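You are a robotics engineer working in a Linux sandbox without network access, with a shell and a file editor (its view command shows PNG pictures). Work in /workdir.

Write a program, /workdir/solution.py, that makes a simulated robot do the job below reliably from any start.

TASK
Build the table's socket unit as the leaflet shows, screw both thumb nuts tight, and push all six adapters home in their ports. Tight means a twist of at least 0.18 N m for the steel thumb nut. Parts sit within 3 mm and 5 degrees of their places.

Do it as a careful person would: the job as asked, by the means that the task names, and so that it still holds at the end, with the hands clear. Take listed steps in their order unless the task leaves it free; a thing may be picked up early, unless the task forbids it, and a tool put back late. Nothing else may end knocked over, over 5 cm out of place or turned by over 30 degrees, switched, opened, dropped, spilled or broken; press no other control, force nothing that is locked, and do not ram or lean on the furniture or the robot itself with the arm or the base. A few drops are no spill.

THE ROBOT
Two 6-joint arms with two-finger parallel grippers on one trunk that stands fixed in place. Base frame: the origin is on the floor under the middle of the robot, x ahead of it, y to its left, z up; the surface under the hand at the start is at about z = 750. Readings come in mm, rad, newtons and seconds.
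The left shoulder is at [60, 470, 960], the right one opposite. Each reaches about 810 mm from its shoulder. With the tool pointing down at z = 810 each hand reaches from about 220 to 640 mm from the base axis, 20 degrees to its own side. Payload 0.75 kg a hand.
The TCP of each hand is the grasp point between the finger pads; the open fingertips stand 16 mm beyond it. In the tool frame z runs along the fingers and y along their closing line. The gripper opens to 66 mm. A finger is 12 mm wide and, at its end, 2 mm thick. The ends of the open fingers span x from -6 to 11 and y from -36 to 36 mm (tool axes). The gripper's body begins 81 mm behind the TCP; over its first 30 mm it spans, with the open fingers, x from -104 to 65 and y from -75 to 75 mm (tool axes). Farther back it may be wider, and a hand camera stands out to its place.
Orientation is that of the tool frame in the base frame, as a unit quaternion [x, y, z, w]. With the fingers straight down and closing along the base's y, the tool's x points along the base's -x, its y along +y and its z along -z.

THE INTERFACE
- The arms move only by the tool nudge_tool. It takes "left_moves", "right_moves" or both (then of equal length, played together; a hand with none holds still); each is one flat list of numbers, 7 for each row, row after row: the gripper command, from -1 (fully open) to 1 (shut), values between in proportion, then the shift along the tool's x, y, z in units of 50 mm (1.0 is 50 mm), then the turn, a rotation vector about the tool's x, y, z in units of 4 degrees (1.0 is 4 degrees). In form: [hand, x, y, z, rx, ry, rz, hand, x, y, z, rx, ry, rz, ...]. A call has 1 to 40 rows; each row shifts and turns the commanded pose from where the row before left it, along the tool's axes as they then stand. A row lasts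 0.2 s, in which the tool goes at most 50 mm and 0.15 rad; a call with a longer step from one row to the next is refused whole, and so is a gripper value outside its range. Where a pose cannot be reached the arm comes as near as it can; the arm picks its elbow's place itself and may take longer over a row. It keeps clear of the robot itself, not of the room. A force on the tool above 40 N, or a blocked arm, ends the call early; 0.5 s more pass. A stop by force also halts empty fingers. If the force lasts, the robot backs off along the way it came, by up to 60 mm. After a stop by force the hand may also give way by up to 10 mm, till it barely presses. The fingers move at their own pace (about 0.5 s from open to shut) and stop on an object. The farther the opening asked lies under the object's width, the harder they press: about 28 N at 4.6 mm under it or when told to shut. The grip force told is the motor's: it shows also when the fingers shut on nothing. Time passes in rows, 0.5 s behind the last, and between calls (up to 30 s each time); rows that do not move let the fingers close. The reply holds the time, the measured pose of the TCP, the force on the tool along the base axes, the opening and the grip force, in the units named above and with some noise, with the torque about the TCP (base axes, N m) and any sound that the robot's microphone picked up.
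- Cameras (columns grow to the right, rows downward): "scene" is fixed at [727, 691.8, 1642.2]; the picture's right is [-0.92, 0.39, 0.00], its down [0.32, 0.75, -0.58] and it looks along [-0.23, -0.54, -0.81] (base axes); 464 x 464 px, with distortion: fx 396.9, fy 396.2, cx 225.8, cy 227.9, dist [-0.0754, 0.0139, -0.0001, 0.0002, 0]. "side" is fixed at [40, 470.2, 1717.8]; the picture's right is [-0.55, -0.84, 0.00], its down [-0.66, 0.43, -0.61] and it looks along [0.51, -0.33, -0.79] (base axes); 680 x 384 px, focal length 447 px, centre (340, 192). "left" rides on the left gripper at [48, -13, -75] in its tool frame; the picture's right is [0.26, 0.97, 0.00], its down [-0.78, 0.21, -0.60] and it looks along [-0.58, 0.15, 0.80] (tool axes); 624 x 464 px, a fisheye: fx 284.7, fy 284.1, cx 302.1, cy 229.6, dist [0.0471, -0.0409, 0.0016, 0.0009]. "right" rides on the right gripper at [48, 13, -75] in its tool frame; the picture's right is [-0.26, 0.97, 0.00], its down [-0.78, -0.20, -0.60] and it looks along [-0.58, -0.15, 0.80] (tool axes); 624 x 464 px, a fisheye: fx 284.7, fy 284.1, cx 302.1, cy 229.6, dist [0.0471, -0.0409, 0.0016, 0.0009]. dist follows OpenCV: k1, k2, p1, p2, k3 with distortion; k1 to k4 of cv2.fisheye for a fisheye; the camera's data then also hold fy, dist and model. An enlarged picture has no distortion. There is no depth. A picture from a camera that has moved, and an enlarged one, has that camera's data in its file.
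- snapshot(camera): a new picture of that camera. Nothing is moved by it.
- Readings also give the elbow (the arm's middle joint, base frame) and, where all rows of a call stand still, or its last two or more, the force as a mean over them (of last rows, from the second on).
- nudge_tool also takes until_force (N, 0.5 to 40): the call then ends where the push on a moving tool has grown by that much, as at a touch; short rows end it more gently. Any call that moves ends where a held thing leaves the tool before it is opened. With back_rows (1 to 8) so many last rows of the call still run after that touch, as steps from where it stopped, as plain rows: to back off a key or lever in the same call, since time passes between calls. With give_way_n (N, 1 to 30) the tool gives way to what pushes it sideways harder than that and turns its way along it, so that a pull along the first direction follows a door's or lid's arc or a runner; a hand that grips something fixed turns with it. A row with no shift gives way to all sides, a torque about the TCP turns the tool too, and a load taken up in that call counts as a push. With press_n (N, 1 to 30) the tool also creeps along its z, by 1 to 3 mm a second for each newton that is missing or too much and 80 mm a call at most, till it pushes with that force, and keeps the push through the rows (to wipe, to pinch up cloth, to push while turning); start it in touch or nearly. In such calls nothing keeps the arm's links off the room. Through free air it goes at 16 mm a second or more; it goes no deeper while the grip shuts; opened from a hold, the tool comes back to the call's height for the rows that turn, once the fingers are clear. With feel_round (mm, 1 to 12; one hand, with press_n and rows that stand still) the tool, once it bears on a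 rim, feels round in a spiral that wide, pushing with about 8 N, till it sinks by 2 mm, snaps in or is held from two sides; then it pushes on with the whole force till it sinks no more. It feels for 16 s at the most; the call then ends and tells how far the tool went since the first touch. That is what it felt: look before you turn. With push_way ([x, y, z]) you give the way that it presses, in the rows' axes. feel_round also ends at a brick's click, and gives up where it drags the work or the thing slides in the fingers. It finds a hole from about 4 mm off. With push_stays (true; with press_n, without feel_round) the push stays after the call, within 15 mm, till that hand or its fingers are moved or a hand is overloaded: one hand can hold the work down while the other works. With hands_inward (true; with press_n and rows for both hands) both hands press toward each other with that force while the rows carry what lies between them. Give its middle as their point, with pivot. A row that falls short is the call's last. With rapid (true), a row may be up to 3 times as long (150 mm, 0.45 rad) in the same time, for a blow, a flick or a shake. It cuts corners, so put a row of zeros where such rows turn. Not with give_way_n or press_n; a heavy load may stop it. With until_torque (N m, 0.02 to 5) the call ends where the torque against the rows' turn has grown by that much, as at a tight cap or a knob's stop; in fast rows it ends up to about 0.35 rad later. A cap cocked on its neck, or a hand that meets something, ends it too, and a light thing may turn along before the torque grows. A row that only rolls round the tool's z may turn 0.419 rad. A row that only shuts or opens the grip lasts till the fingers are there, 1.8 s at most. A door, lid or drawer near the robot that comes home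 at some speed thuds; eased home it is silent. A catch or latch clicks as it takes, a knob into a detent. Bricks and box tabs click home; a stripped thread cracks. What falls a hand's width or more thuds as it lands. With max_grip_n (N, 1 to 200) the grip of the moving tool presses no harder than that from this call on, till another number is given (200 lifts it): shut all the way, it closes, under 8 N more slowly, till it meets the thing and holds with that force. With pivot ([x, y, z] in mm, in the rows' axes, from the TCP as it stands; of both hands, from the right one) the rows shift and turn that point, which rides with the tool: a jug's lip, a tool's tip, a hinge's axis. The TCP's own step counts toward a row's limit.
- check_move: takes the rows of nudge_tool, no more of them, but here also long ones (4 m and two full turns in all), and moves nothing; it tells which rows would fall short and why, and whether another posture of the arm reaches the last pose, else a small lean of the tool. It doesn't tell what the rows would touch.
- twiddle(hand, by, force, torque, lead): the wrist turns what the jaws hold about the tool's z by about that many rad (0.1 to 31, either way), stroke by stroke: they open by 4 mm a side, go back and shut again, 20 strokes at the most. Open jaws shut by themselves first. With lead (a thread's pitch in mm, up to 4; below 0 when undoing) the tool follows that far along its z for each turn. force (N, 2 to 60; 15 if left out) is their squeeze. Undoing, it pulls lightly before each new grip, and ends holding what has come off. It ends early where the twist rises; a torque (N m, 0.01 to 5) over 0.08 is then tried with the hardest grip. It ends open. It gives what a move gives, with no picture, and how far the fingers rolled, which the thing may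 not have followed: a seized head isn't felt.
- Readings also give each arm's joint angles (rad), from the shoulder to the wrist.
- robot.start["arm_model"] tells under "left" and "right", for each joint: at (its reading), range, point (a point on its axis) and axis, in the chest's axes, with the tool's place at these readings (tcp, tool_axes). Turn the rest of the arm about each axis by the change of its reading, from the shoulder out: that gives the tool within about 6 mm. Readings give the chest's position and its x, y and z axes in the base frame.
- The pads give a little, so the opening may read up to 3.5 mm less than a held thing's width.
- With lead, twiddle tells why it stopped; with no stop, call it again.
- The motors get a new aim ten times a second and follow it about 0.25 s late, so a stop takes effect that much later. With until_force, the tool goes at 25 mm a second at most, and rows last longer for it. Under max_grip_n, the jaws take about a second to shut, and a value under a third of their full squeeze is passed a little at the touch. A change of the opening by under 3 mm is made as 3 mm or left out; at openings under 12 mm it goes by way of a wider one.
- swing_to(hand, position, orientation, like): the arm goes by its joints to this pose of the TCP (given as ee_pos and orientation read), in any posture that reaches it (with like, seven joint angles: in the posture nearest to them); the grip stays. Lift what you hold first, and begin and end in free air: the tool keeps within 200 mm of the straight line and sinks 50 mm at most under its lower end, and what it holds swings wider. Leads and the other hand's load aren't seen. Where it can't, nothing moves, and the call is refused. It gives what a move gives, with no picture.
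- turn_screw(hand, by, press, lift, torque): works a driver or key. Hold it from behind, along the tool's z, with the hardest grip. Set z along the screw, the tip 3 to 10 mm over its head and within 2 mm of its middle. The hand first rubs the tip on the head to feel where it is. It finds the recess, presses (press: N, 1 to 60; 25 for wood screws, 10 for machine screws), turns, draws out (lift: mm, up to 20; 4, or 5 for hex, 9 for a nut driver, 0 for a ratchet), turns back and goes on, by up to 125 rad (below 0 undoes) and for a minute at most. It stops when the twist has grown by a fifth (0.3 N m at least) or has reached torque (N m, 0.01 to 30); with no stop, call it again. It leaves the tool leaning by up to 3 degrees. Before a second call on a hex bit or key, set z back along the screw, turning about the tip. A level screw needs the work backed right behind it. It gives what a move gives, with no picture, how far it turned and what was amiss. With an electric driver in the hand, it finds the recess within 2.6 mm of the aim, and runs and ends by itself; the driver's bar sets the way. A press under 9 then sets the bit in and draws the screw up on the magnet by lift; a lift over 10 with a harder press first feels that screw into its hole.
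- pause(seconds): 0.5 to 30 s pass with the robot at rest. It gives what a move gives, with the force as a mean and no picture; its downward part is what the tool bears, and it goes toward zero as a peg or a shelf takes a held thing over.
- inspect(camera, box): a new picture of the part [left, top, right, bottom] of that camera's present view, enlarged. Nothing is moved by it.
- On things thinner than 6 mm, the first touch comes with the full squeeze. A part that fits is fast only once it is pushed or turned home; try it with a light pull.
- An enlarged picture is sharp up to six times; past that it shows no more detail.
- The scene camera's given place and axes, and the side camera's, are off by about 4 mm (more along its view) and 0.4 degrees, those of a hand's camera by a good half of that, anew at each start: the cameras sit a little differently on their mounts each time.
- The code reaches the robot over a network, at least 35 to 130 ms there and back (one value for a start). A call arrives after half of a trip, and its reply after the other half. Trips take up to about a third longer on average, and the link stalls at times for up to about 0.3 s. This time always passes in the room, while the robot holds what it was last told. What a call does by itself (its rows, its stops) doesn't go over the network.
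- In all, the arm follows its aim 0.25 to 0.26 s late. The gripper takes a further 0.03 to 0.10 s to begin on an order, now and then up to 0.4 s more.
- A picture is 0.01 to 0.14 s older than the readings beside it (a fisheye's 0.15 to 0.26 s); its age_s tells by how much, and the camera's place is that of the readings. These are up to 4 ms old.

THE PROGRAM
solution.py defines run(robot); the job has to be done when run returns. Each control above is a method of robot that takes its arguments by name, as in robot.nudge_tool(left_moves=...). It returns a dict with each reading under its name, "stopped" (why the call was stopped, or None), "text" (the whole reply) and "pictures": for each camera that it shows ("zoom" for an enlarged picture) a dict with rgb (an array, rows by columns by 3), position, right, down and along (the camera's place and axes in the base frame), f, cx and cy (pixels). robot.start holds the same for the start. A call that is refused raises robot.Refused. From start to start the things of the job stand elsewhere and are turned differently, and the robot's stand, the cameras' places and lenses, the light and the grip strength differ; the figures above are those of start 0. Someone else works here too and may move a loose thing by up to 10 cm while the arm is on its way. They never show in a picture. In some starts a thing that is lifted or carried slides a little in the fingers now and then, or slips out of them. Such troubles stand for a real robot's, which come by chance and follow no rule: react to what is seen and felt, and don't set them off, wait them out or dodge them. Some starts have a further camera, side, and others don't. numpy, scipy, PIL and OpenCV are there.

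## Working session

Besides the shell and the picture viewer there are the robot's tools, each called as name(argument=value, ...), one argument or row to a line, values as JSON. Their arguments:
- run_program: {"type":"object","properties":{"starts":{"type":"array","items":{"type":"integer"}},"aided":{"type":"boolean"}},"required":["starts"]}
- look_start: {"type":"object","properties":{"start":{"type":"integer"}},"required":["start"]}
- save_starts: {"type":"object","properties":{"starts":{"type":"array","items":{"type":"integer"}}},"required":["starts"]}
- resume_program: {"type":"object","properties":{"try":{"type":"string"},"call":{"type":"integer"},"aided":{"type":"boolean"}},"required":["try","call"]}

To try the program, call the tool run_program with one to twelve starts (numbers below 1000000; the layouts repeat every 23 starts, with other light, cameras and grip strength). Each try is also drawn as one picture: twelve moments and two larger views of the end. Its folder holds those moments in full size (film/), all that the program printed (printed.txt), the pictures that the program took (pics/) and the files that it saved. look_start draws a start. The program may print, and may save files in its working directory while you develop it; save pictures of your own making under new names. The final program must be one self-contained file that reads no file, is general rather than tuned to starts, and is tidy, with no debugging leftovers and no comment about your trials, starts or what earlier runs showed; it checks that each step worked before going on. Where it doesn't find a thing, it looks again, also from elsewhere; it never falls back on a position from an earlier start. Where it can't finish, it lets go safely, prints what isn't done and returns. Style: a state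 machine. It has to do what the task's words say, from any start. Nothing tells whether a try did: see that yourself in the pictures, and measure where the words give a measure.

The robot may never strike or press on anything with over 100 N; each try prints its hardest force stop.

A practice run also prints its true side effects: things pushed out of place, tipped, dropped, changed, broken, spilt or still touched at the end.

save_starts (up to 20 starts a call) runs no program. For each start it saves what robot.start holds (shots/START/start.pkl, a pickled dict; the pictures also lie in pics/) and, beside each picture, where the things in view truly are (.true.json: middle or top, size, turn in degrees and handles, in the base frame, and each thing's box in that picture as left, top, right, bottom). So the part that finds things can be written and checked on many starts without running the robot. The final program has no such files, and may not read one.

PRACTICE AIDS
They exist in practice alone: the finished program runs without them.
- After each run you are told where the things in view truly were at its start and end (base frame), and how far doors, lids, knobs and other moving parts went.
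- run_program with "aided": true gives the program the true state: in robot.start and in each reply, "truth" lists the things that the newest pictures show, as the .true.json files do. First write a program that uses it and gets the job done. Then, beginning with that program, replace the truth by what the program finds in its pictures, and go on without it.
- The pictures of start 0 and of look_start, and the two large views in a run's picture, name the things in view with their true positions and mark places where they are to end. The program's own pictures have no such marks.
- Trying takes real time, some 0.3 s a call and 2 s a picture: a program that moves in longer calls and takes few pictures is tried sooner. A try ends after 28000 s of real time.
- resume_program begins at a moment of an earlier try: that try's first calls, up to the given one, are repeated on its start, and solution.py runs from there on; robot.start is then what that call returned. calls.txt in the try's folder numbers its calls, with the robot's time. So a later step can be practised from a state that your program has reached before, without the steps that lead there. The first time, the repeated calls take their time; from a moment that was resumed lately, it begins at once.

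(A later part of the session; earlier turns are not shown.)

```bash
cd /workdir && ls && wc -l src/*.py dev/*.py
```

```text
build.py
dev
lt.py
montage.py
pics
runs
shots
solution.py
src
start0
v
    10 src/00_head.py
   115 src/10_geometry.py
   240 src/20_shapes.py
   240 src/30_vision.py
    95 src/35_search.py
   347 src/40_arm.py
   133 src/50_room.py
   114 src/55_things.py
   121 src/60_plan.py
   141 src/70_bench.py
   179 src/80_hands.py
    89 src/90_job.py
    60 dev/ba.py
    11 dev/c1.py
    77 dev/dl.py
    30 dev/dv.py
    51 dev/ex.py
    43 dev/g1.py
    43 dev/g2.py
    16 dev/h1.py
    15 dev/h2.py
   109 dev/hz.py
    31 dev/k1.py
    15 dev/k2.py
    14 dev/k3.py
     9 dev/k4.py
    10 dev/k5.py
    11 dev/k6.py
    22 dev/m1.py
    37 dev/m2.py
    27 dev/m3.py
    39 dev/meas.py
    29 dev/mock.py
    13 dev/p1.py
    13 dev/p2.py
    11 dev/s1.py
     7 dev/show.py
  1846 dev/sol.py
    10 dev/sp.py
    20 dev/t1.py
    40 dev/t2.py
    39 dev/t3.py
    12 dev/t4.py
     3 dev/t5.py
    18 dev/t6.py
    14 dev/t7.py
    86 dev/tr.py
    40 dev/world.py
  4695 total
```

```bash
cd /workdir && cat src/00_head.py src/10_geometry.py src/20_shapes.py
```

```text
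"""Builds the table socket unit."""
import itertools
from collections import namedtuple

import cv2
import numpy as np
from numpy.lib.stride_tricks import sliding_window_view
from scipy.optimize import least_squares
from scipy.spatial import ConvexHull
from scipy.spatial.transform import Rotation
# ---------------------------------------------------------------- geometry

X, Y, Z = np.eye(3)
rad = np.radians


def rot(vector):
    return cv2.Rodrigues(np.asarray(vector, float))[0]


def rotvec(matrix):
    return Rotation.from_matrix(matrix[:3, :3]).as_rotvec()


def frame(rotation=None, origin=(0, 0, 0)):
    pose = np.eye(4)
    if rotation is not None:
        pose[:3, :3] = rotation
    pose[:3, 3] = origin
    return pose


def shift(x=0.0, y=0.0, z=0.0):
    return frame(None, (x, y, z))


def turn(axis, angle):
    return frame(rot(np.asarray(axis) * angle))


def inverse(pose):
    return frame(pose[:3, :3].T, -pose[:3, :3].T @ pose[:3, 3])


def apply(pose, points):
    return np.asarray(points, float) @ pose[:3, :3].T + pose[:3, 3]


def moved(pose, step):
    """The pose carried along a step given in the outer axes."""
    return shift(*step) @ pose


def unit(vector):
    return vector / (np.linalg.norm(vector, axis=-1, keepdims=True) + 1e-12)


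def norm(vector):
    return float(np.linalg.norm(vector))


def wrap(angle):
    return (angle + np.pi) % (2 * np.pi) - np.pi


def heading(vector):
    return np.arctan2(vector[1], vector[0])


def angle_between(a, b):
    return float(np.arccos(np.clip(unit(a) @ unit(b), -1, 1)))


def small_move(twist):
    """The pose change for six numbers: a rotation vector, then a shift."""
    return frame(rot(twist[:3]), twist[3:])


def twist_of(pose):
    return np.r_[rotvec(pose), pose[:3, 3]]


def adjoint(pose):
    """Carries twists from the pose's own axes into the outer ones."""
    rotation, (x, y, z) = pose[:3, :3], pose[:3, 3]
    out = np.zeros((6, 6))
    out[:3, :3] = out[3:, 3:] = rotation
    out[3:, :3] = np.array([[0, -z, y], [z, 0, -x], [-y, x, 0]]) @ rotation
    return out


def spread(pose, degrees, mm):
    """Covariance, in the outer axes, of an error about and along a pose's own axes."""
    columns = adjoint(pose) * np.r_[rad(degrees) * np.ones(3), mm * np.ones(3)]
    return columns @ columns.T


def carried(pose, covariance):
    columns = adjoint(pose)
    return columns @ covariance @ columns.T


def between(a, b, part):
    """The pose that lies this part of the way from a to b."""
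    step = inverse(a) @ b
    return a @ frame(rot(rotvec(step) * part), step[:3, 3] * part)


def box_corners(low, high):
    return np.array(list(itertools.product(*zip(low, high))), float)


def hull_planes(points, margin=0.0):
    """Rows (normal, offset) of the convex hull; inside, normal . x + offset < 0."""
    planes = np.unique(np.round(ConvexHull(points).equations, 5), axis=0)
    planes[:, 3] -= margin
    return planes


def box_planes(low, high):
    return np.r_[np.c_[-np.eye(3), low], np.c_[np.eye(3), -np.asarray(high, float)]]


def planes_in(pose, planes):
    return planes @ inverse(pose)
# ---------------------------------------------------------------- shapes of the things

HUES = {"red": 358, "orange": 24, "yellow": 48, "green": 128, "blue": 218}
TINTS = ["any", "dark", "light", *HUES]
WAYS = np.array([(np.cos(angle), np.sin(angle)) for angle in np.arange(16) * np.pi / 8])


class Shape:
    """A thing as the cameras see it: points along its edges, and the solids that hide them."""

    def __init__(self, spacing):
        self.spacing = spacing
        self.solids = []
        self.boxes = []
        self._rows, self._corners = [], []

    def _add(self, point, along, face_a, face_b, radius, flat, tint):
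        self._rows.append(np.r_[point, unit(along), face_a, face_b, radius, flat, TINTS.index(tint)])

    def edge(self, a, b, face_a, face_b, tint="any", radius=0.0, flat=False, trim=0.0):
        """An edge between two faces. A flat one is the border of a mark: face_b points out of it."""
        a, b = np.array(a, float), np.array(b, float)
        a, b = a + trim * unit(b - a), b - trim * unit(b - a)
        count = max(2, round(norm(b - a) / self.spacing))
        for k in range(count):
            self._add(a + (b - a) * (k + 0.5) / count, b - a, face_a, face_b, radius, flat, tint)

    def mark(self, x, y, half_x, half_y, z, tint="any", trim=0.3):
        """A rectangle on a face that looks up."""
        for side in (-1, 1):
            self.edge((x - half_x, y + side * half_y, z), (x + half_x, y + side * half_y, z),
                      Z, side * Y, tint, flat=True, trim=trim)
            self.edge((x + side * half_x, y - half_y, z), (x + side * half_x, y + half_y, z),
                      Z, side * X, tint, flat=True, trim=trim)

    def ring(self, x, y, z, radius, tint="any", count=12, face=Z, flat=True):
        for angle in np.arange(count) * 2 * np.pi / count:
            out = np.array([np.cos(angle), np.sin(angle), 0])
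            self._add(np.array([x, y, z]) + radius * out, np.cross(Z, out), face, out, 0, flat, tint)

    def rod(self, x, y, z0, z1, radius, tint="any", solid=True):
        """The two outlines of an upright cylinder."""
        for side in (-1, 1):
            self.edge((x, y, z0), (x, y, z1), 0 * Z, 0 * Z, tint, radius=side * radius)
        if solid:
            self.solid((x - 0.7 * radius, y - 0.7 * radius, z0), (x + 0.7 * radius, y + 0.7 * radius, z1))

    def band(self, width, depth, z0, z1, radius, tint):
        """A stripe round an upright box of that tint."""
        x, y = width / 2, depth / 2
        for (z, out), side in itertools.product(((z0, Z), (z1, -Z)), (-1, 1)):
            self.edge((radius - x, side * y, z), (x - radius, side * y, z), side * Y, out, tint, flat=True)
            self.edge((side * x, radius - y, z), (side * x, y - radius, z), side * X, out, tint, flat=True)

    def solid(self, low, high):
        self.solids.append(box_planes(np.add(low, 0.05), np.subtract(high, 0.05)))

    def block(self, low, high, tint="any", radius=0.0, foot=True):
        """A box whose edges are rounded by radius."""
        limits = np.array([np.add(low, radius), np.subtract(high, radius)], float)
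        for along in range(3):
            first, second = (along + 1) % 3, (along + 2) % 3
            for i, j in itertools.product((0, 1), repeat=2):
                face_a, face_b = np.eye(3)[first] * (2 * i - 1), np.eye(3)[second] * (2 * j - 1)
                if foot or min(face_a[2], face_b[2]) >= 0:
                    ends = limits.copy()
                    ends[:, first], ends[:, second] = limits[i, first], limits[j, second]
                    self.edge(ends[0], ends[1], face_a, face_b, tint, radius, trim=0.5)
        for signs in itertools.product((-1, 1), (-1, 1), (-1, 1) if foot else (1,)):
            if radius > 2:
                middle = np.where(np.array(signs) < 0, *limits)
                self._corners.append(np.r_[middle, signs, radius, TINTS.index(tint)])
        self.solid(np.add(low, 0.45 * radius), np.subtract(high, 0.45 * radius))
        self.boxes.append((np.array(low, float), np.array(high, float)))

    def done(self):
        rows = np.array(self._rows)
        self.points, self.along = rows[:, 0:3], rows[:, 3:6]
        self.face_a, self.face_b = rows[:, 6:9], rows[:, 9:12]
        self.radius, self.flat, self.tint = rows[:, 12], rows[:, 13] > 0, rows[:, 14].astype(int)
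        self.corners = np.reshape(self._corners, (-1, 8))
        return self

    def _round_corners(self, eye):
        view = unit(eye - self.corners[:, :3])[:, None]
        first = unit(np.cross(view, (0.3, 0.5, 0.8)))
        out = WAYS[:, :1] * first + WAYS[:, 1:] * np.cross(view, first)
        corner, way = np.nonzero((out * self.corners[:, None, 3:6] > 0).all(2))
        out, rows = out[corner, way], self.corners[corner]
        return (rows[:, :3] + rows[:, 6:7] * out, np.cross(view[corner, 0], out), out, rows[:, 7].astype(int),
                np.zeros(len(rows), bool))

    def seen_from(self, eye):
        """The edges that face an eye: points, their ways, outward ways, tints, and which are creases."""
        view = unit(eye - self.points)
        a, b = (self.face_a * view).sum(1), (self.face_b * view).sum(1)
        rod = ~self.face_a.any(1)
        crease = (a > 0) & (b > 0) & ~self.flat
        keep = np.where(self.flat, a > 0.12, np.maximum(a, b) > 0.03) | rod
        keep &= ~(crease & (self.radius > 1.0))
        out = np.cross(self.along, view)
        keep &= np.arange(len(keep)) * 0.618 % 1 < 1.15 * np.linalg.norm(out, axis=1)
        out = unit(out)
        lean = np.where(self.flat[:, None], self.face_b, self.face_a + self.face_b)
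        out *= np.where(rod, np.sign(self.radius), np.sign((out * lean).sum(1)))[:, None]
        offset = np.where(crease[:, None], unit(lean), out)
        points = self.points + offset * np.abs(self.radius)[:, None]
        rows = points[keep], self.along[keep], out[keep], self.tint[keep], crease[keep]
        return tuple(map(np.concatenate, zip(rows, self._round_corners(eye)))) if len(self.corners) else rows


def hidden(eye, points, solids):
    """Which points have one of the convex solids between them and the eye."""
    out = np.zeros(len(points), bool)
    for planes in solids:
        at_point = points @ planes[:, :3].T + planes[:, 3]
        slope = (planes[:, :3] @ eye + planes[:, 3]) - at_point
        crossing = -at_point / np.where(np.abs(slope) < 1e-9, 1e-9, slope)
        enter = np.where(slope < 0, crossing, 0).max(1)
        leave = np.where(slope < 0, 1, crossing).min(1)
        out |= np.maximum(enter, 0) < np.minimum(leave, 1)
    return out


# The housing's axes: origin on the table under its middle, x toward the orange bay, z up.
BAYS = {"black": -110.7, "white": -70.8, "red": -21.9, "blue": 18.0, "green": 48.9, "yellow": 79.8,
        "orange": 110.7}
MODULE_WIDTH = {colour: 45.0 if colour in ("white", "red") else 27.0 for colour in BAYS}
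BAY_FLOOR, RIM, STUD_X, COLLAR_TOP, ROOF_TOP, STUD_TOP = 8.0, 25.1, 142.9, 37.5, 42.5, 59.6
LABEL_Y, LABEL_Z = -38.15, 3.6


def housing_shape(bays=True):
    shape = Shape(4.0)
    shape.block((-162.4, -44.8, 0), (162.4, 44.8, 3.3), foot=False)
    shape.block((-153.5, -26.15, 3.3), (153.5, 26.15, RIM), foot=False)
    for colour, x in BAYS.items():
        half = MODULE_WIDTH[colour] / 2
        if bays:
            shape.mark(x, 0, half + 0.7, 23.25, RIM)
        if colour != "black":
            shape.mark(x, LABEL_Y, half - 1.93, 5.1, LABEL_Z, "light" if colour == "white" else colour)
    for x in (-STUD_X, STUD_X):
        shape.rod(x, 0, RIM + 1, COLLAR_TOP, 7.0)
        shape.rod(x, 0, COLLAR_TOP + 4, STUD_TOP - 1, 3.0)
        shape.ring(x, 0, COLLAR_TOP, 7.0)
    return shape.done()


# A module's axes: origin in the middle of its foot, x along the row of bays.
MODULE_DEPTH, SHOULDER, MODULE_TOP, HEAD_DEPTH = 45.0, 30.0, 42.0, 39.0
PORTS = {"blue": (6.9, 3.5), "green": (8.3, 3.4), "yellow": (7.2, 5.0)}
PIN_X = 9.5


def tint_of(colour):
    return colour if colour in HUES else "any"


def module_shape(colour):
    shape, x, y = Shape(1.5), MODULE_WIDTH[colour] / 2, MODULE_DEPTH / 2
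    shape.block((-x, -y, 0), (x, y, SHOULDER), tint_of(colour), 1.8)
    shape.block((2 - x, -HEAD_DEPTH / 2, SHOULDER - 2), (x - 2, HEAD_DEPTH / 2, MODULE_TOP), tint_of(colour), 1.8, False)
    if colour in PORTS:
        shape.mark(0, 0, *PORTS[colour], MODULE_TOP)
    elif colour == "orange":
        shape.ring(0, 0, MODULE_TOP, 2.25, "dark")
    elif colour == "black":
        shape.ring(0, 0, MODULE_TOP + 0.3, 9.1, count=24)
        shape.ring(0, 0, MODULE_TOP + 2.2, 6.9, "red", 24)
    else:
        for side in (-1, 1):
            shape.ring(side * PIN_X, 0, MODULE_TOP, 2.9, "dark", 16)
    return shape.done()


# A plug's axes: origin in the middle of the face that meets the module, z up its body.
Plug = namedtuple("Plug", "width depth height tip")
PLUGS = {"white": Plug(36, 22, 42, 19), "red": Plug(36, 22, 42, 19), "blue": Plug(18, 9, 40, 9),
         "green": Plug(21, 11, 50, 9), "yellow": Plug(19, 17, 40, 13), "orange": Plug(16, 12, 36, 14)}
CHARGERS = ("white", "red")


def plug_shape(colour):
    shape, (width, depth, height, tip) = Shape(1.3), PLUGS[colour]
    shape.block((-width / 2, -depth / 2, 0), (width / 2, depth / 2, height), tint_of(colour), 3.0)
    shape.band(width + 0.3, depth + 0.3, 0.74 * height - 0.85, 0.74 * height + 0.85, 3.0, tint_of(colour))
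    if colour in CHARGERS:
        for side in (-1, 1):
            shape.rod(side * PIN_X, 0, 2.5 - tip, -1, 1.9)
    return shape.done()


# A thumb nut's axes: origin in the middle of its hub's underside, z up through the head.
NUT_RADIUS, NUT_HEIGHT, HUB_RADIUS, HUB_HEIGHT, BORE = 13.0, 16.0, 7.8, 4.5, 3.2


def nut_shape():
    shape = Shape(1.2)
    shape.rod(0, 0, HUB_HEIGHT + 1.5, NUT_HEIGHT - 1.5, NUT_RADIUS - 0.2)
    shape.rod(0, 0, 0.5, HUB_HEIGHT - 0.5, HUB_RADIUS)
    shape.ring(0, 0, NUT_HEIGHT, BORE, "dark", 28)
    shape.ring(0, 0, NUT_HEIGHT - 0.5, NUT_RADIUS - 0.6, count=36, flat=False)
    shape.ring(0, 0, HUB_HEIGHT + 0.5, NUT_RADIUS - 0.6, count=36, face=-Z, flat=False)
    shape.ring(0, 0, 0, HUB_RADIUS, count=20, face=-Z, flat=False)
    shape.boxes.append((np.array([-12.0, -12.0, 0.0]), np.array([12.0, 12.0, NUT_HEIGHT])))
    return shape.done()


# The hood's axes: like the housing's, with the origin at the level of its lower edges.
HOOD_X, HOOD_Y, HOOD_TOP, HOOD_ROOF, HOOD_RIM = 156.6, 29.5, 20.7, 4.5, 9.0


def hood_shape():
    shape = Shape(3.0)
    shape.block((-HOOD_X, -HOOD_Y, HOOD_TOP - HOOD_ROOF), (HOOD_X, HOOD_Y, HOOD_TOP), foot=False)
    for side in (-1, 1):
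        shape.edge((-HOOD_X, side * HOOD_Y, 0), (HOOD_X, side * HOOD_Y, 0), side * Y, -Z, "dark")
        shape.ring(side * STUD_X, 0, HOOD_TOP, 4.0, count=16)
    for colour, x in BAYS.items():
        shape.mark(x, 0, MODULE_WIDTH[colour] / 2 - 1, HEAD_DEPTH / 2 + 1, HOOD_TOP)
    shape.solids = []
    shape.solid((-HOOD_X, -HOOD_Y, 0), (HOOD_X, HOOD_Y, HOOD_TOP))
    shape.boxes = [(np.array([-HOOD_X, -HOOD_Y, 0]), np.array([HOOD_X, HOOD_Y, HOOD_TOP]))]
    return shape.done()


# One finger in the tool's axes, its y counted outward from half the opening.
FINGER_PIECES = [
    [(x, y, z) for xs, ys, z in (((-4.5, 5.5), (0, 2), 16), ((-20, 19), (4.5, 20), -39))
     for x in xs for y in ys],
    [(x, y, z) for xs, ys, z in (((-20, 19), (4.5, 20), -39), ((-24, 28), (5.5, 23), -50),
                                 ((-25, 29), (6, 23), -60), ((-19, 19), (7, 23), -81))
     for x in xs for y in ys]]
FINGER_SOLIDS = [hull_planes(np.array(piece) * (1, side, 1), 1.5) for side in (-1, 1) for piece in FINGER_PIECES]


def finger_solids(opening):
    sides = (-1, -1, 1, 1)
    return [planes_in(shift(y=side * opening / 2), planes) for side, planes in zip(sides, FINGER_SOLIDS)]
```

```bash
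cd /workdir && cat src/30_vision.py src/35_search.py
```

```text
# ---------------------------------------------------------------- pictures and edge fitting

class Picture:
    """One picture with its lens. Colours are scaled so that the table top is about (1, 1, 1)."""

    def __init__(self, data, table_colour=None):
        self.f, self.fy = data["f"], data.get("fy", data["f"])
        self.centre = np.array([data["cx"], data["cy"]], float)
        self.lens, self.dist = data.get("model"), data.get("dist")
        axes = np.c_[data["right"], data["down"], data["along"]]
        self.told_pose = frame(Rotation.from_matrix(axes).as_matrix(), data["position"])
        self.pose = self.told_pose
        self.doubt = spread(self.pose, 0.4, 5.0)
        self.blockers = []
        rgb = np.asarray(data["rgb"], np.float32)
        self.table_colour = self._grey(rgb) if table_colour is None else table_colour
        self.rgb = cv2.GaussianBlur(rgb, (0, 0), 0.6) / self.table_colour
        self.size = np.array(rgb.shape[1::-1])

    @staticmethod
    def _grey(rgb):
        pixels = rgb[::4, ::4].reshape(-1, 3)
        top = pixels.max(1)
        pixels = pixels[(top - pixels.min(1) < 0.22 * top) & (top > 0.55 * np.percentile(top, 97))]
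        return np.median(pixels, axis=0).astype(np.float32) if len(pixels) > 50 else np.float32([140] * 3)

    def project(self, points):
        """Pixels of points given in the camera's axes."""
        xy, z = points[..., :2], points[..., 2:]
        if self.lens == "fisheye":
            radius = np.linalg.norm(xy, axis=-1, keepdims=True) + 1e-9
            angle = np.arctan2(radius, z)
            flat = xy / radius * angle * np.polyval([*self.dist[::-1], 1], angle ** 2)
        else:
            flat = xy / np.maximum(z, 1e-3)
            if self.lens:
                flat = flat * np.polyval([*self.dist[1::-1], 1], np.minimum((flat ** 2).sum(-1, keepdims=True), 1))
        return self.centre + flat * (self.f, self.fy)

    def pixels(self, points):
        return self.project(apply(inverse(self.pose), points))

    def rays(self, pixels):
        """Directions of pixels, in the room's axes."""
        flat = (np.asarray(pixels, float) - self.centre) / (self.f, self.fy)
        bent = np.linalg.norm(flat, axis=-1, keepdims=True) + 1e-9
        true = bent
        if self.lens:
            terms = [*(self.dist[::-1] if self.lens == "fisheye" else self.dist[1::-1]), 1]
            for _ in range(8):
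                true = bent / np.polyval(terms, true ** 2)
        angle = true if self.lens == "fisheye" else np.arctan(true)
        return np.concatenate([flat / bent * np.sin(angle), np.cos(angle)], -1) @ self.pose[:3, :3].T

    def on_level(self, pixels, z):
        """Where pixels meet the level z."""
        rays, eye = self.rays(pixels), self.pose[:3, 3]
        return eye + rays * (z - eye[2]) / np.minimum(rays[..., 2:], -0.02)

    def inside(self, pixels, margin=3):
        ok = ((pixels > margin) & (pixels < self.size - 1 - margin)).all(-1)
        if self.lens == "fisheye":
            ok &= np.linalg.norm(pixels - self.centre, axis=-1) < 1.07 * self.f
        return ok

    def shows(self, points, solids=()):
        """Which points of the room lie in the picture with nothing known before them."""
        local = apply(inverse(self.pose), points)
        return ((local[:, 2] > 5) & self.inside(self.project(local))
                & ~hidden(np.zeros(3), local, self.blockers) & ~hidden(self.pose[:3, 3], points, solids))

    def colours(self, pixels):
        grid = np.asarray(pixels, np.float32)
        flat = grid.reshape(-1, grid.shape[-2], 2)
        return cv2.remap(self.rgb, flat, None, cv2.INTER_LINEAR,
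                         borderMode=cv2.BORDER_REPLICATE).reshape(*grid.shape[:-1], 3)


def hue_and_depth(rgb):
    """Hue in degrees, and how deep the colour is (0 for grey)."""
    shape = rgb.shape[:-1]
    hsv = cv2.cvtColor(np.ascontiguousarray(rgb, np.float32).reshape(1, -1, 3), cv2.COLOR_RGB2HSV)[0]
    return hsv[:, 0].reshape(shape), (hsv[:, 1] * hsv[:, 2] / (hsv[:, 2] + 0.08)).reshape(shape)


def likeness(hue, depth, colour):
    """From 0 to 1: how well a hue and depth fit one of the parts' colours."""
    width = 14 if colour in ("red", "orange", "yellow") else 32
    off = np.abs((hue - HUES[colour] + 180) % 360 - 180)
    return np.clip((width - off) / (0.35 * width), 0, 1) * np.clip((depth - 0.14) / 0.14, 0, 1)


def edge_candidates(picture, pixels, normals, tints, creases, window, count=4):
    """Steps in colour along each normal: their offsets in pixels, and their strengths from 0 to 1."""
    step = 0.5 if window < 6 else 1.0
    reach = np.arange(-window - 3, window + 3.01, step)
    line = pixels[:, None] + reach[None, :, None] * normals[:, None]
    side = normals[:, None, ::-1] * (1.3, -1.3)
    profile = (picture.colours(line - side) + picture.colours(line) + picture.colours(line + side)) / 3
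    near, far = round(1 / step), round(2 / step)
    size = profile.shape[1] - 2 * far
    middle, before, after = (profile[:, k:k + size] for k in (far, 0, 2 * far))
    change = np.linalg.norm(profile[:, far + near:far + near + size] - profile[:, far - near:far - near + size], axis=2)
    contrast = change / (0.035 + 0.06 * middle.mean(2))
    strength = contrast ** 2 / (1 + contrast ** 2)
    hue, depth = hue_and_depth(profile)
    for index in np.unique(tints):
        rows, tint = tints == index, TINTS[index]
        if tint in HUES:
            like = likeness(hue[rows], depth[rows], tint)
            inner, outer = like[:, :size], like[:, 2 * far:]
            strength[rows] *= 0.02 + inner * np.where(creases[rows, None], 0.7 * outer, 1 - 0.65 * outer)
        elif tint != "any":
            rises = after[rows].sum(2) > before[rows].sum(2)
            strength[rows] *= np.where(creases[rows, None] | (rises == (tint == "dark")), 1, 0.1)
    left, mid, right = change[:, :-2], change[:, 1:-1], change[:, 2:]
    strength = np.where((mid > left) & (mid >= right), strength[:, 1:-1], 0)
    offsets = reach[far + 1:-far - 1] + 0.5 * step * (left - right) / np.minimum(left - 2 * mid + right, -1e-6)
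    best = np.argsort(-strength, axis=1)[:, :count]
    return np.take_along_axis(offsets, best, 1), np.take_along_axis(strength, best, 1)


Fit = namedtuple("Fit", "pose doubt support count evidence")
Fit.__doc__ = """A fitted pose and its covariance, the share of the edges in view that were found,
their number, and the information that the picture alone gives."""
EDGE_NOISE = 1.5


def fit_shape(picture, shape, pose, doubt, solids=(), tries=40, widest=45.0):
    """Moves a shape from a guessed pose in the room till its edges lie on the picture's.

    doubt is the covariance of the guess against the camera; solids may hide parts of the shape."""
    to_camera = inverse(picture.pose)
    first = local = to_camera @ pose
    columns = np.linalg.cholesky(carried(to_camera, doubt) + np.diag([1e-12] * 3 + [1e-8] * 3))
    blockers = picture.blockers + [planes_in(to_camera, planes) for planes in solids]
    random = np.random.default_rng(0)
    z, window = np.zeros(6), None
    for stage in range(6):
        eye = inverse(local)[:3, 3]
        points, along, out, tints, creases = shape.seen_from(eye)
        spots = apply(local, points)
        pixels = picture.project(spots)
        keep = (spots[:, 2] > 5) & picture.inside(pixels)
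        keep[keep] = ~hidden(eye, points[keep], shape.solids)
        keep[keep] = ~hidden(np.zeros(3), spots[keep], blockers)
        if keep.sum() < 8:
            return Fit(pose, doubt, 0.0, 0, np.zeros((6, 6)))
        spots, pixels, tints, creases = spots[keep], pixels[keep], tints[keep], creases[keep]
        slope = np.stack([picture.project(spots + 0.01 * axis) - pixels for axis in (X, Y, Z)], -1) / 0.01
        way, outward = (np.einsum("nij,nj->ni", slope, v[keep] @ local[:3, :3].T) for v in (along, out))
        normals = unit(way[:, ::-1] * (1, -1))
        normals *= np.where((normals * outward).sum(1) < 0, -1, 1)[:, None]
        pull = np.einsum("ni,nij->nj", normals, slope)
        plain = np.c_[np.cross(spots, pull), pull]
        rows = plain @ columns
        if window is None:
            window = float(np.clip(2.2 * np.percentile(np.linalg.norm(rows, axis=1), 70), 3.0, widest))
        offsets, strengths = edge_candidates(picture, pixels, normals, tints, creases, window)
        starts = np.zeros((1, 6))
        if window > 5 and stage < 2:
            scale = 1.0 if stage == 0 else window / (2.2 * np.percentile(np.linalg.norm(rows, axis=1), 70))
            starts = np.r_[starts, random.normal(size=(tries, 6)) * min(scale, 1.0)]
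        step, weights = settle_edges(rows, offsets, strengths, z, starts, window)
        z = z + step
        local = small_move(columns @ z) @ first
        if window <= 3.0 and stage > 0 and np.abs(rows @ step).max() < 1.0:
            break
        window = max(3.0, window / 2.5)
    information = (rows.T * weights) @ rows / EDGE_NOISE ** 2
    left = columns @ np.linalg.inv(information + np.eye(6)) @ columns.T
    back = adjoint(to_camera)
    evidence = back.T @ ((plain.T * weights) @ plain) @ back / EDGE_NOISE ** 2
    return Fit(picture.pose @ local, carried(picture.pose, left), float(weights.mean()), len(weights), evidence)


def settle_edges(rows, offsets, strengths, z, starts, window):
    """From several starts, the step that lays most edge points on candidates, and each point's weight."""
    steps = starts.copy()
    products = (rows[:, :, None] * rows[:, None, :]).reshape(len(rows), 36)
    blur = max(window / 3.5, 0.8)
    last = max(window / 12, 0.8)
    while True:
        for _ in range(4):
            miss = offsets[None] - (steps @ rows.T)[:, :, None]
            near = strengths[None] * np.exp(-0.5 * np.minimum((miss / blur) ** 2, 30))
            total = near.sum(2)
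            weights = total / (total + 0.15)
            mean_miss = (near * miss).sum(2) / (total + 1e-9)
            noise = max(EDGE_NOISE, 1.5 * blur) ** 2
            normal = (weights @ products).reshape(-1, 6, 6) / noise + np.eye(6)
            pull = (weights * mean_miss) @ rows / noise - (z + steps)
            steps = steps + np.linalg.solve(normal, pull[:, :, None])[:, :, 0]
        scores = np.log1p(np.minimum(total, 1) / 0.3).sum(1) - 1.0 * ((z + steps) ** 2).sum(1)
        order = np.argsort(-scores)
        if blur <= last:
            return steps[order[0]], np.minimum(weights[order[0]] * 1.15, 1)
        steps = steps[order[:max(3, len(order) // 3)]]
        blur = max(blur / 1.8, last)


def colour_blobs(picture, colour, least=6):
    """Patches of one of the parts' colours: (middle pixel, area, pixels) for each."""
    if not hasattr(picture, "hues"):
        picture.hues = hue_and_depth(picture.rgb)
    mask = (likeness(*picture.hues, colour) > 0.6).astype(np.uint8)
    count, labels, stats, middles = cv2.connectedComponentsWithStats(mask, connectivity=4)
    blobs = []
    for k in range(1, count):
        left, top, width, height, area = stats[k]
        if area >= least:
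            rows, cols = np.nonzero(labels[top:top + height, left:left + width] == k)
            blobs.append((middles[k], area, np.c_[cols + left, rows + top]))
    return blobs


def label_rows(picture, table_z):
    """Guesses of the housing's pose from rows of coloured patches that are spaced like its labels."""
    patches = {}
    for colour in HUES:
        spots = [picture.on_level(middle, table_z + LABEL_Z) for middle, _, _ in colour_blobs(picture, colour)]
        patches[colour] = np.array([s[:2] for s in spots if 250 < s[0] < 850 and abs(s[1]) < 500]).reshape(-1, 2)
    guesses = []
    for one, two in itertools.combinations(sorted(HUES, key=BAYS.get), 2):
        for a, b in itertools.product(patches[one], patches[two]):
            way = (b - a) / (BAYS[two] - BAYS[one])
            if not 0.75 < norm(way) < 1.3:
                continue
            misses = [np.linalg.norm(spots - (a + way * (BAYS[colour] - BAYS[one])), axis=1).min(initial=99)
                      for colour, spots in patches.items()]
            score = sum(max(0.0, 1 - miss / 9) for miss in misses)
            if score > 2.3:
                origin = (a + b) / 2 - unit(way) * (BAYS[one] + BAYS[two]) / 2
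                pose = shift(*origin, table_z) @ turn(Z, heading(way)) @ shift(y=-LABEL_Y)
                guesses.append((score, pose))
    kept = []
    for _, pose in sorted(guesses, key=lambda guess: -guess[0]):
        if all(norm(pose[:2, 3] - other[:2, 3]) > 15 for other in kept):
            kept.append(pose)
    return kept[:3]
# ---------------------------------------------------------------- searching a picture for a shape

UNSEEN = 0.3


class Overhead:
    """A square of one level of the room, as a picture shows it, redrawn from straight above."""

    def __init__(self, picture, centre, half, step, solids=()):
        self.picture, self.centre, self.step = picture, np.asarray(centre, float), step
        self.half = int(np.ceil(half / step))
        xs = np.arange(-self.half, self.half + 1) * step
        self.points = self.centre + np.stack(np.broadcast_arrays(xs[None], xs[:, None], 0.0), -1)
        blur = 0.4 * step * picture.f / norm(self.centre - picture.pose[:3, 3])
        source = cv2.GaussianBlur(picture.rgb, (0, 0), blur) if blur > 0.7 else picture.rgb
        self.rgb = cv2.remap(source, picture.pixels(self.points).astype(np.float32), None, cv2.INTER_LINEAR,
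                             borderMode=cv2.BORDER_REPLICATE)
        coarse = self.points[::3, ::3]
        seen = picture.shows(coarse.reshape(-1, 3), solids).reshape(coarse.shape[:2])
        self.seen = np.kron(seen, np.ones((3, 3), bool))[:len(xs), :len(xs)]
        self._edges, self._responses = None, {}

    def cells(self, points):
        """Columns and rows at which points of the room appear."""
        eye = self.picture.pose[:3, 3]
        flat = eye + (points - eye) * (self.centre[2] - eye[2]) / (points[..., 2:] - eye[2])
        return (flat - self.centre)[..., :2] / self.step + self.half

    @staticmethod
    def _beside(image, way):
        carry = np.float32([[1, 0, -way[0]], [0, 1, -way[1]]])
        return cv2.warpAffine(image, carry, image.shape[1::-1], borderMode=cv2.BORDER_REPLICATE)

    def edges(self):
        """For each of the ways, how much each cell looks like an edge across it."""
        if self._edges is None:
            dx, dy = (cv2.Sobel(self.rgb, cv2.CV_32F, *order, ksize=3) / 4 for order in ((1, 0), (0, 1)))
            xx, xy, yy = (dx * dx).sum(2), (dx * dy).sum(2), (dy * dy).sum(2)
            contrast = (xx + yy) / (0.035 + 0.06 * self.rgb.mean(2)) ** 2
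            across = [(c * c * xx + 2 * c * s * xy + s * s * yy) / (xx + yy + 1e-9) for c, s in WAYS[:8]]
            self._edges = [(contrast / (1 + contrast) * share ** 4).astype(np.float32) for share in across]
        return self._edges * 2

    def response(self, tint, crease):
        """Like edges, for the edges of a thing of this tint."""
        if (tint, crease) not in self._responses:
            like = likeness(*hue_and_depth(self.rgb), tint) if tint in HUES else self.rgb.mean(2)
            maps = []
            for way, edge in zip(WAYS, self.edges()):
                inner, outer = self._beside(like, -1.5 * way), self._beside(like, 1.5 * way)
                if tint in HUES:
                    edge = edge * inner * (0.7 * outer if crease else 1 - 0.65 * outer)
                elif tint != "any" and not crease:
                    edge = edge * np.where((outer > inner) == (tint == "dark"), 1, 0.1)
                edge = edge.astype(np.float32)
                edge = np.maximum(edge, 0.8 * cv2.dilate(edge, np.ones((3, 3), np.uint8)))
                maps.append(np.where(self.seen, edge, np.float32(UNSEEN)))
            self._responses[tint, crease] = np.array(maps)
        return self._responses[tint, crease]

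    def search(self, shape, poses, reach, most=5):
        """Slides a shape from each of the poses by up to reach; returns the best scores, each with its pose."""
        eye, span = self.picture.pose[:3, 3], int(reach / self.step)
        found = []
        for pose in poses:
            own_eye = apply(inverse(pose), eye)
            rows = shape.seen_from(own_eye)
            every = max(1, len(rows[0]) // 130)
            points, along, out, tints, creases = (row[::every] for row in rows)
            spots = apply(pose, points)
            cells = self.cells(spots)
            way, outward = (self.cells(spots + 0.1 * v @ pose[:3, :3].T) - cells for v in (along, out))
            normals = way[:, ::-1] * (1, -1)
            normals *= np.where((normals * outward).sum(1) < 0, -1, 1)[:, None]
            ways = (normals @ WAYS.T).argmax(1)
            cols, lines = np.round(cells).astype(int).T - span
            keep = (np.minimum(cols, lines) >= 0) & (np.maximum(cols, lines) <= 2 * (self.half - span))
            keep &= ~hidden(own_eye, points, shape.solids)
            if keep.sum() < 12:
                continue
            scores = np.zeros((2 * span + 1,) * 2, np.float32)
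            for tint, crease in set(zip(tints[keep], creases[keep])):
                these = keep & (tints == tint) & (creases == crease)
                windows = sliding_window_view(self.response(TINTS[tint], crease), scores.shape, (1, 2))
                scores += windows[ways[these], lines[these], cols[these]].sum(0)
            line, col = np.unravel_index(scores.argmax(), scores.shape)
            scale = (spots[:, 2].mean() - eye[2]) / (self.centre[2] - eye[2])
            step = np.array([col - span, line - span, 0]) * self.step * scale
            found.append((float(scores.max() / keep.sum()), moved(pose, step)))
        best = []
        for score, pose in sorted(found, key=lambda entry: -entry[0]):
            if len(best) < most and all(norm(rotvec(inverse(pose) @ other)) > rad(13)
                                        or norm(pose[:3, 3] - other[:3, 3]) > 6 * self.step for _, other in best):
                best.append((score, pose))
        return best
```

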